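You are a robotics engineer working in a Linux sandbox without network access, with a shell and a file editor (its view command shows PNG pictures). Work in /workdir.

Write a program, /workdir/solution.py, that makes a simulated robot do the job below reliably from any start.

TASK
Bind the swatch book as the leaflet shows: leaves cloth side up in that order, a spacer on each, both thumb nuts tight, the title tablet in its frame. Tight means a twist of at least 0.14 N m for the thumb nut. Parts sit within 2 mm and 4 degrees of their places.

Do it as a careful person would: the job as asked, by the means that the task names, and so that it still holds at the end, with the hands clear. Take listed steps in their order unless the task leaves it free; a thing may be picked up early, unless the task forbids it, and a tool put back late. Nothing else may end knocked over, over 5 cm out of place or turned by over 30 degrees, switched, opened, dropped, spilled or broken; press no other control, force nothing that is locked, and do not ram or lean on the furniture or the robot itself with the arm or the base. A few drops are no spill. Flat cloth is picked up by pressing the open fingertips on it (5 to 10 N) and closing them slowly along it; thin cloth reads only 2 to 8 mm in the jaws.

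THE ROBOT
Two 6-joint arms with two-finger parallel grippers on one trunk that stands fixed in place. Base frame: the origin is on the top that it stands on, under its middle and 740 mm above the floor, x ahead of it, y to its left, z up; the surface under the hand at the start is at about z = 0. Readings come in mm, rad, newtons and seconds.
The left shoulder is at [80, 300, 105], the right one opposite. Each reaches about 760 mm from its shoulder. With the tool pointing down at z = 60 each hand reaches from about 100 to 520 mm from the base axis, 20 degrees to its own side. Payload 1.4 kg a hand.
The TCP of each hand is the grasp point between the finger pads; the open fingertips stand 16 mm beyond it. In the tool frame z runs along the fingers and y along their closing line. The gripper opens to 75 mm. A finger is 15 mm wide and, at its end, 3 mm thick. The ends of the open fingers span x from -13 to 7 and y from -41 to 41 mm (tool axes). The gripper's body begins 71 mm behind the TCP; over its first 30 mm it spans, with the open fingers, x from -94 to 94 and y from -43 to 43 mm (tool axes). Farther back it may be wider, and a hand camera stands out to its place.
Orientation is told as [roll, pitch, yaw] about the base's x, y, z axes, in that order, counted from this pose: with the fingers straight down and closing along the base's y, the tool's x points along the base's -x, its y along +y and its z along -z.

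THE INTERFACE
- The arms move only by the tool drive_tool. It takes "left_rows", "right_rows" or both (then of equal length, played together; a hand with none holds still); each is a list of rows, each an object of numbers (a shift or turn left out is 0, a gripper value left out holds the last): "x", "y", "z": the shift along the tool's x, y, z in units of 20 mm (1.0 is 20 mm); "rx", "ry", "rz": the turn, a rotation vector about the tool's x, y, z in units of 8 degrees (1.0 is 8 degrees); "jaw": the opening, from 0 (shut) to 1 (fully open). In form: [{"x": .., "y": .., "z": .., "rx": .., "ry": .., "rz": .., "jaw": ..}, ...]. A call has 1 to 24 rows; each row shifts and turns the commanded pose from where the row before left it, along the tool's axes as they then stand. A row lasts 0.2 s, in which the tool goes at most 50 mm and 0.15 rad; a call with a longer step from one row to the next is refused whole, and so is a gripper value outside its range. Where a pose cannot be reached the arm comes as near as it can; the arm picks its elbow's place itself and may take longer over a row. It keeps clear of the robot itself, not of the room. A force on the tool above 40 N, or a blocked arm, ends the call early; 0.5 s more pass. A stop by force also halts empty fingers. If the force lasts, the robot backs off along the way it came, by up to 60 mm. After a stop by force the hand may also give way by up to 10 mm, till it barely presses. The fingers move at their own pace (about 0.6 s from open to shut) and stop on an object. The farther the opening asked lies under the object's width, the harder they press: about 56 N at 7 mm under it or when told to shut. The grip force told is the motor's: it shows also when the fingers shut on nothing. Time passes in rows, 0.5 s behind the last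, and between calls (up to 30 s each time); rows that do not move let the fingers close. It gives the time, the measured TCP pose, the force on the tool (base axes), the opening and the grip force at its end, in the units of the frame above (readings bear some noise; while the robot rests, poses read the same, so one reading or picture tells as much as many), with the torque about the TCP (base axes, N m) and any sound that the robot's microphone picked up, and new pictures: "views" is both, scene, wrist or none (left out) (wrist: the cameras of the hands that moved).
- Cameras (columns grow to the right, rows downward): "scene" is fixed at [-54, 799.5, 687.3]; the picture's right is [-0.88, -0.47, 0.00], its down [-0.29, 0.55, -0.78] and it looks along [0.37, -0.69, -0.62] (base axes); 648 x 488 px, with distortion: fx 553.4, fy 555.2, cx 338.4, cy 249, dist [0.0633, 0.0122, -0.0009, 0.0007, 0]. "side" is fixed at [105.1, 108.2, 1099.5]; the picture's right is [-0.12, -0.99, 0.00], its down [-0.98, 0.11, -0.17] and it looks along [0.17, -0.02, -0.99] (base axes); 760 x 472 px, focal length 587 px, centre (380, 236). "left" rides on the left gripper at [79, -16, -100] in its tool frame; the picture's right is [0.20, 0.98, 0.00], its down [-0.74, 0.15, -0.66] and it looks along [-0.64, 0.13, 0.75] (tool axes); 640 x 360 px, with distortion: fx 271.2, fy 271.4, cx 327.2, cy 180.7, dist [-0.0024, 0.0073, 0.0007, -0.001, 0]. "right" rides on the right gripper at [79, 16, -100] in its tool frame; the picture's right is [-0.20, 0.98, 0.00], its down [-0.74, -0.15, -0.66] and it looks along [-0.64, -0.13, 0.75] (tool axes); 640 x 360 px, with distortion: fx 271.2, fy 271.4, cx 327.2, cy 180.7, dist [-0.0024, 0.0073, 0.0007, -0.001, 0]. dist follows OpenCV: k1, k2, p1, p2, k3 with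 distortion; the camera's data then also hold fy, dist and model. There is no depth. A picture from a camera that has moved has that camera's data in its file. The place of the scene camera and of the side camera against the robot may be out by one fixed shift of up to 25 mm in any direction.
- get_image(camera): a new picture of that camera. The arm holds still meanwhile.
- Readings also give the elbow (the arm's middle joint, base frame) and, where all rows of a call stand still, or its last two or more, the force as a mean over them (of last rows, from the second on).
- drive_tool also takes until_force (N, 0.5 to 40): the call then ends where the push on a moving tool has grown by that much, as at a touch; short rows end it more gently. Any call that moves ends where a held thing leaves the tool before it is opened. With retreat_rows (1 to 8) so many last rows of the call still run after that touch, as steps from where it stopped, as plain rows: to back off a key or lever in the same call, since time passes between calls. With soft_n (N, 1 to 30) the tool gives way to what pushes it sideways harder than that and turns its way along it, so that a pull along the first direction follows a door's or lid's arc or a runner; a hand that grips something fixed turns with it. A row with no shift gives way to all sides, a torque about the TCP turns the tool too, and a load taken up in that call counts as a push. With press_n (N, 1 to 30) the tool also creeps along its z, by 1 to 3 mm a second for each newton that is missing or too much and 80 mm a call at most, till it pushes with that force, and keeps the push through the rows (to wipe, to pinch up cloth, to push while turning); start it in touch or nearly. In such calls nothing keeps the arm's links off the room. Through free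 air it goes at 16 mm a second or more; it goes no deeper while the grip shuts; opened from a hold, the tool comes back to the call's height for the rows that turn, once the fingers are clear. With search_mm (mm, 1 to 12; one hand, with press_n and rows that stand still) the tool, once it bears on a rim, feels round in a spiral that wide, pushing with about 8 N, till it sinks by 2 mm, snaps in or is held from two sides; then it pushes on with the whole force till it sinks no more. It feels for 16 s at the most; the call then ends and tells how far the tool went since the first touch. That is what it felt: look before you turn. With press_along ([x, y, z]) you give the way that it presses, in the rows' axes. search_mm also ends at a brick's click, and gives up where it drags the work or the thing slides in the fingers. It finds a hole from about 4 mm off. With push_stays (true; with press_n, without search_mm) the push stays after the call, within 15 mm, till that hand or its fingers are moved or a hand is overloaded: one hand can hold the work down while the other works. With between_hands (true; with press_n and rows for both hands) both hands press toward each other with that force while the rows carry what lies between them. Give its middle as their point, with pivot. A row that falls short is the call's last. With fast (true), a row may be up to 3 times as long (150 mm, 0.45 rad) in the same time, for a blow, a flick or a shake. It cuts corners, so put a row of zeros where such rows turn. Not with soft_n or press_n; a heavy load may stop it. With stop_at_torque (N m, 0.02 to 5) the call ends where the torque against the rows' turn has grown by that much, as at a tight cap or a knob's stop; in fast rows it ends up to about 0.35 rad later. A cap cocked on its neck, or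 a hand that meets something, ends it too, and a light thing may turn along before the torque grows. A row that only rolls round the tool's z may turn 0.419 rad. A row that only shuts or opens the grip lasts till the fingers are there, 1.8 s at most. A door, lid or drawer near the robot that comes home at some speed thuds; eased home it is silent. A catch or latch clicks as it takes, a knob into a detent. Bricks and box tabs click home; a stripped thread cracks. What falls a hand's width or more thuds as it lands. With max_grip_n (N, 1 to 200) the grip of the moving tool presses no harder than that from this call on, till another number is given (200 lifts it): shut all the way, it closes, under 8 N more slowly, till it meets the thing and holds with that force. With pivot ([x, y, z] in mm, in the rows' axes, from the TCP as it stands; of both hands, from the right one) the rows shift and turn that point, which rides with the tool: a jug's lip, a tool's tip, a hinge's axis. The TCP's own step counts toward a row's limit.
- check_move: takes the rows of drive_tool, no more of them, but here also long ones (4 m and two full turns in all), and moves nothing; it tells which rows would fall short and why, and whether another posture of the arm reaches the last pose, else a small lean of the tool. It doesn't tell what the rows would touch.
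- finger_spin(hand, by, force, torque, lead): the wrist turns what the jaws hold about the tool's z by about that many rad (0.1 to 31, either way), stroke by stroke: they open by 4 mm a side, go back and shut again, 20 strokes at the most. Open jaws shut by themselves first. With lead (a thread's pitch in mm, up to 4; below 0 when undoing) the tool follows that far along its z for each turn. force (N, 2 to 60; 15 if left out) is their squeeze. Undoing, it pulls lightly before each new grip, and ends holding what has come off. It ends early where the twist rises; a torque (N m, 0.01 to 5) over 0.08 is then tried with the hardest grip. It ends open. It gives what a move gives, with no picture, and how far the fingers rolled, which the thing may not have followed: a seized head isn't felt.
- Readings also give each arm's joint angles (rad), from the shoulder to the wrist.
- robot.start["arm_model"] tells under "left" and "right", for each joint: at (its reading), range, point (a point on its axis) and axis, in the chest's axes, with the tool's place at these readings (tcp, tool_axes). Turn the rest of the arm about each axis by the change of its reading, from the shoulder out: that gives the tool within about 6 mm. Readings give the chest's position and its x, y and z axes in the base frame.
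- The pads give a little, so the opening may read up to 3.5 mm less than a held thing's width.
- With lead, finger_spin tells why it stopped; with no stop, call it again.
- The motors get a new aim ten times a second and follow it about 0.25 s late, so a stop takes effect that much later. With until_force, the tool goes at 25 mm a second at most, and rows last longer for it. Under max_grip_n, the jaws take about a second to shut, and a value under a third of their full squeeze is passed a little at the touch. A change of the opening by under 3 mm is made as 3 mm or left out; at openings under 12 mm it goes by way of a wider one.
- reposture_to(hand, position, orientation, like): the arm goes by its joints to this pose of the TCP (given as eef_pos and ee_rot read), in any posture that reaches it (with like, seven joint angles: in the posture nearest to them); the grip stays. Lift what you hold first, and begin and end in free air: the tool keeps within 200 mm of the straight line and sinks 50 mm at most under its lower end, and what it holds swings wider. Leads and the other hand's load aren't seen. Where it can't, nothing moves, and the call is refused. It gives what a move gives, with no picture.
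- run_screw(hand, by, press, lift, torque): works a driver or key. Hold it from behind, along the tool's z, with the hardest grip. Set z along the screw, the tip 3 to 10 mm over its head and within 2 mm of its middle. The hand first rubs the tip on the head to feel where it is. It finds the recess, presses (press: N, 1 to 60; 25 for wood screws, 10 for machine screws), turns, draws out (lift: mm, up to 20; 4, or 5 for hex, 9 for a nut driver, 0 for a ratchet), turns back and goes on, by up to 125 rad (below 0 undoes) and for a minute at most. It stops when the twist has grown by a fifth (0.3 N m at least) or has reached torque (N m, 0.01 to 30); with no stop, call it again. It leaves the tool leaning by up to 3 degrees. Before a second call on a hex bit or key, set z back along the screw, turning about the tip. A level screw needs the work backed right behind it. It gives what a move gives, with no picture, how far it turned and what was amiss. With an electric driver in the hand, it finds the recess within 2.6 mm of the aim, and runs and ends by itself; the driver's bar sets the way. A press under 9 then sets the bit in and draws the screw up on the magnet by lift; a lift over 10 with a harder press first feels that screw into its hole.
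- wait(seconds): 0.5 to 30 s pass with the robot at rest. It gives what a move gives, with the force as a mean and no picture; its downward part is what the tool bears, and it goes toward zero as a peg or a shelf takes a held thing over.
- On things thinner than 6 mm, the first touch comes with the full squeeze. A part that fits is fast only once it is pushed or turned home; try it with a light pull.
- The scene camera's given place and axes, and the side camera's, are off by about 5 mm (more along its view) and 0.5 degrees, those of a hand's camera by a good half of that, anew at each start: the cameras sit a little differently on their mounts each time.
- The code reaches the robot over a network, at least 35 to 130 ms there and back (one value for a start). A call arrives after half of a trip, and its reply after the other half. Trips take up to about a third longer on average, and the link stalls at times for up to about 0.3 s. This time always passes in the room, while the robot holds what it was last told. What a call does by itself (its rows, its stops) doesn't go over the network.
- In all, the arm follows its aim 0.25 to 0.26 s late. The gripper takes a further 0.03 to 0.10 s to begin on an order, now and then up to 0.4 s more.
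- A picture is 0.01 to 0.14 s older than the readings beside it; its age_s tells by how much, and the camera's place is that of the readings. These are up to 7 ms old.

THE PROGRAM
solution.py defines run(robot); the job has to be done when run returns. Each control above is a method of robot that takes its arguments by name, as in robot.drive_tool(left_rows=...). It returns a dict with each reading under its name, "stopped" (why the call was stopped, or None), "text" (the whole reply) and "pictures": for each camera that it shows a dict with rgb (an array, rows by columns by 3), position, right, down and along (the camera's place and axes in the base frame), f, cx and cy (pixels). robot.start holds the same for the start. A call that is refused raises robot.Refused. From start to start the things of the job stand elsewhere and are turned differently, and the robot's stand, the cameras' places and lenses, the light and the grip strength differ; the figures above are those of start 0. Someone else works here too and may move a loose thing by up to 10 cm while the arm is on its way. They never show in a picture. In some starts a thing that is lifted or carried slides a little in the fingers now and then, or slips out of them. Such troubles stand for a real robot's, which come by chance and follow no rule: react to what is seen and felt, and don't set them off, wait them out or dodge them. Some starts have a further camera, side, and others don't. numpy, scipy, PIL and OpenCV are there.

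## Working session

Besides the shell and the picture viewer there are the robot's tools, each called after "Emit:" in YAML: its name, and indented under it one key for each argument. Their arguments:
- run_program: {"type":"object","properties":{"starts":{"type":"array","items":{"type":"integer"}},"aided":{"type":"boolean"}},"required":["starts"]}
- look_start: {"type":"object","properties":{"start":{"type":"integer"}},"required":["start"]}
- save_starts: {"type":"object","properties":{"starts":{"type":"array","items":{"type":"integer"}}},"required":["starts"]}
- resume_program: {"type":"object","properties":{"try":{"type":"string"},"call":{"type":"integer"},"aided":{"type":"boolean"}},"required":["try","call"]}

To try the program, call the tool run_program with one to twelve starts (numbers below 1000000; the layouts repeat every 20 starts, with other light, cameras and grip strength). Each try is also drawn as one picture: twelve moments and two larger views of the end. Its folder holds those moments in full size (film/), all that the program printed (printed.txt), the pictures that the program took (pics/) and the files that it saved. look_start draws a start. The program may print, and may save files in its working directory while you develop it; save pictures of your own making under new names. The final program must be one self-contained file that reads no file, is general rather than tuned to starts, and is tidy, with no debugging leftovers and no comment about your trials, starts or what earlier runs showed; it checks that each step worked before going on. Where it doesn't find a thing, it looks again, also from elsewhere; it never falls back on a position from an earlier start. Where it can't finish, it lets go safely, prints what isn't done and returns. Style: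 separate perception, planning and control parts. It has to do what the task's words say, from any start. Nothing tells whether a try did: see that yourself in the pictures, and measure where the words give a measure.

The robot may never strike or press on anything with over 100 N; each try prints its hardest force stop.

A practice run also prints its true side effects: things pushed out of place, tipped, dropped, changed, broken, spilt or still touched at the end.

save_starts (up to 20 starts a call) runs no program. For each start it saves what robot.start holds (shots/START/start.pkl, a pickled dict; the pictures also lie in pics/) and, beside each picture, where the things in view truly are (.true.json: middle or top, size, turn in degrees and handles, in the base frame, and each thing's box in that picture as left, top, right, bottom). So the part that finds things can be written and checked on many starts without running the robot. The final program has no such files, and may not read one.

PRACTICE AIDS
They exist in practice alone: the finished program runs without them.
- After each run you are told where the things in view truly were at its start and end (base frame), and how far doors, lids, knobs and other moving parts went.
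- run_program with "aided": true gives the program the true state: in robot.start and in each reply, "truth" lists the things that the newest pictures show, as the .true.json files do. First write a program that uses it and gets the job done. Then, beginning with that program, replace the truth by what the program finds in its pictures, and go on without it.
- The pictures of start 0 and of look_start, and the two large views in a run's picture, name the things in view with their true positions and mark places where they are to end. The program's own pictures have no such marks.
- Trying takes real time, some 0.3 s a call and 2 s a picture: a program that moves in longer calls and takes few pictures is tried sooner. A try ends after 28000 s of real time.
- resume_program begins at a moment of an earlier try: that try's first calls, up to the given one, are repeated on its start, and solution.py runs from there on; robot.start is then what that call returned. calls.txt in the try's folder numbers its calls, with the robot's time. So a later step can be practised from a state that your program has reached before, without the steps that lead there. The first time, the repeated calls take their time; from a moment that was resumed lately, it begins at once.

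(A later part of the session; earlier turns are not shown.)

View /workdir/runs/033_start38/film.png

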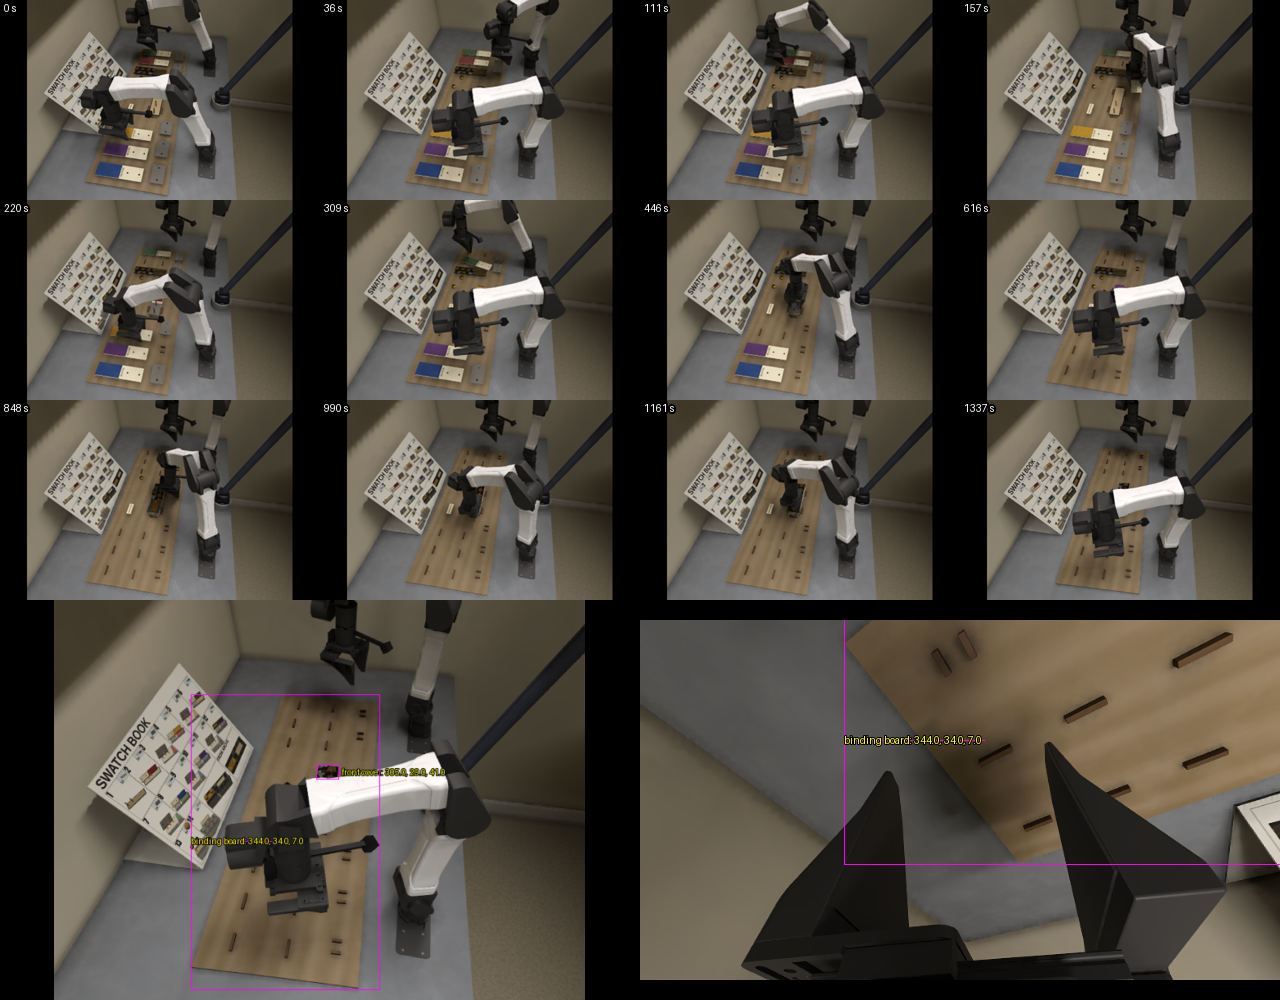

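```bash
cd /workdir && cat > solution.py <<'EOF'
import numpy as np
DEG=np.pi/180
def roll_rows(angle, pace):
    count = int(abs(angle) / pace) + 1
    return [{"rz": float(angle / count / (8 * DEG))}] * count
def run(robot):
    def show(tag,r):
        p=robot.get_image(camera='scene')
        T=p['truth'];T=T.get('things',T) if isinstance(T,dict) else T
        print(tag,r['t'],r['left_eef_pos'],r['left_ee_rot'],r['left_joint angles'],r['left_gripper_width'],r['left_contact_force'],r['stopped'],[(t['centre'],t['yaw']) for t in T if 'board' in t['name']])
        return r
    r=show('start',robot.start)
    r=show('stroke',robot.drive_tool(left_rows=[{"z":0.15}]+roll_rows(4.27,0.4),stop_at_torque=0.12))
    for n in (6,3,3): r=robot.drive_tool(left_rows=[{"x":0.0}]*n)
    show('twist',r)
    r=show('open',robot.drive_tool(left_rows=[{"jaw":29/75}],max_grip_n=200))
    r=show('back',robot.drive_tool(left_rows=roll_rows(1.07*(r['left_joint angles'][6]-1.97),0.4)))
    print(r['text'])
EOF
grep -n "width" src/1_shapes.py | head
```

```text
24:TABLET = (64.0, 22.0, 5.0)  # its length, width and height
80:    """A half width may stand for ys."""
128:    stations, half_width = {"spacer": ((-12, 12), 10), "tablet": ((-15, 15), 10)}.get(kind, ((0, 114.5), 18))
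129:    return [box((x - 3, x + 3), half_width, (BOARD_TOP - RISER_TOP, -0.5), "block") for x in stations]
198:        self.width, self.thickness = self.SIZES[kind]
```

Emit:
resume_program:
  try: "033_start38"
  call: 759
  aided: true

```text
start 38: the program ran to its end; ended at 1188 s after 11 calls; force stops 0; side effects: sw front is still touched; picture: runs/034_start38/film.png
truly, at the start (base frame, mm): red swatch leaf middle [410.0, -265.0, 17.0], turned 0.0 degrees; card spacer middle [255.0, 420.0, 16.0], turned -90.0 degrees; yellow swatch leaf middle [410.0, 255.0, 17.0], turned 0.0 degrees; card spacer middle [255.0, 310.0, 16.0], turned -90.0 degrees; green swatch leaf middle [410.0, -355.0, 17.0], turned 0.0 degrees; card spacer middle [255.0, 200.0, 16.0], turned -90.0 degrees; blue swatch leaf middle [410.0, 435.0, 17.0], turned 0.0 degrees; card spacer middle [255.0, -230.0, 16.0], turned -90.0 degrees; purple swatch leaf middle [410.0, 345.0, 17.0], turned 0.0 degrees; card spacer middle [255.0, -340.0, 16.0], turned -90.0 degrees; front cover middle [412.0, -175.0, 18.0], turned 0.0 degrees; title tablet middle [455.0, 120.0, 17.0], turned -90.0 degrees; thumb nut middle [453.0, -114.0, 13.0], turned -173.0 degrees; thumb nut middle [480.0, -38.0, 13.0], turned 86.0 degrees; binding board middle [370.0, 40.0, 7.0], turned -90.0 degrees; back cover middle [330.0, 38.0, 28.0], turned -90.0 degrees
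truly, at the end (base frame, mm): red swatch leaf middle [329.0, 41.0, 13.0], turned -91.0 degrees; card spacer middle [329.0, 97.0, 25.0], turned -90.0 degrees; yellow swatch leaf middle [329.0, 40.0, 18.0], turned -90.0 degrees; card spacer middle [329.0, 97.0, 14.0], turned -89.0 degrees; green swatch leaf middle [330.0, 40.0, 24.0], turned -89.0 degrees; card spacer middle [330.0, 97.0, 19.0], turned -90.0 degrees; blue swatch leaf middle [330.0, 40.0, 29.0], turned -89.0 degrees; card spacer middle [329.0, 97.0, 30.0], turned -90.0 degrees; purple swatch leaf middle [330.0, 40.0, 35.0], turned -90.0 degrees; card spacer middle [329.0, 97.0, 36.0], turned -89.0 degrees; front cover middle [330.0, 38.0, 41.0], turned -90.0 degrees; title tablet middle [455.0, 120.0, 17.0], turned -90.0 degrees; thumb nut middle [329.0, 73.0, 53.0], turned 3.0 degrees; thumb nut middle [329.0, 121.0, 49.0], turned -66.0 degrees; back cover middle [329.0, 38.0, 28.0], turned -90.0 degrees; binding board middle [370.0, 40.0, 7.0], turned -90.0 degrees
start 1175.8 [330.2, 76.5, 59.6] [0.028, 0.009, 1.454] [0.567, 0.264, 0.0, 1.789, 1.11, 1.55, 2.023] 20.9 [0.9, 0.4, 0.0] None [([370.0, 40.0, 7.0], -90.0)]
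stroke 1179.2 [329.0, 76.2, 58.1] [-0.007, -0.028, -2.817] [0.796, 0.262, 0.0, 1.791, 1.107, 1.548, -2.021] 20.9 [-3.0, 3.4, 1.5] None [([370.0, 40.0, 7.0], -90.0)]
twist 1183.4 [329.3, 76.6, 58.2] [-0.005, -0.028, -2.815] [0.794, 0.262, 0.0, 1.791, 1.107, 1.548, -2.021] 20.9 [0.5, -0.4, 0.4] None [([370.0, 40.0, 7.0], -90.0)]
open 1184.7 [329.1, 76.5, 58.1] [-0.007, -0.028, -2.813] [0.796, 0.262, 0.0, 1.791, 1.107, 1.548, -2.019] 28.9 [0.6, 0.3, 0.1] None [([370.0, 40.0, 7.0], -90.0)]
back 1187.5 [331.3, 78.2, 58.3] [0.016, 0.0, 1.449] [0.569, 0.262, 0.0, 1.794, 1.1, 1.564, 2.018] 28.8 [4.0, 0.6, 2.2] None [([370.0, 40.0, 7.0], -90.0)]
t: 1187.5
left_eef_pos: [331.3, 78.2, 58.3]
left_ee_rot: [0.016, 0.0, 1.449]
left_contact_force: [4.0, 0.6, 2.2]
left_ft_torque: [-0.01, 0.06, -0.07]
left_gripper_width: 28.8
left_grasp_force: 0.0
left_joint angles: [0.569, 0.262, 0.0, 1.794, 1.1, 1.564, 2.018]
left_elbow: [134.0, 252.1, 360.1]
right_eef_pos: [272.3, -359.7, 150.9]
right_ee_rot: [0.037, -0.052, -0.338]
right_contact_force: [1.1, 0.5, 0.5]
right_ft_torque: [0.01, -0.02, 0.0]
right_gripper_width: 74.8
right_grasp_force: 0.1
right_joint angles: [-0.307, -0.075, 0.0, 1.787, 1.375, 1.536, 0.031]
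right_elbow: [59.9, -300.1, 368.2]
left joints allow a turn about the tool's z of: [4.189, 0.0]
chest position: [0.1, -0.1, 104.9]
chest axes: [[1.0, 0.0, 0.0], [0.0, 1.0, 0.0], [0.0, 0.0, 1.0]]
```

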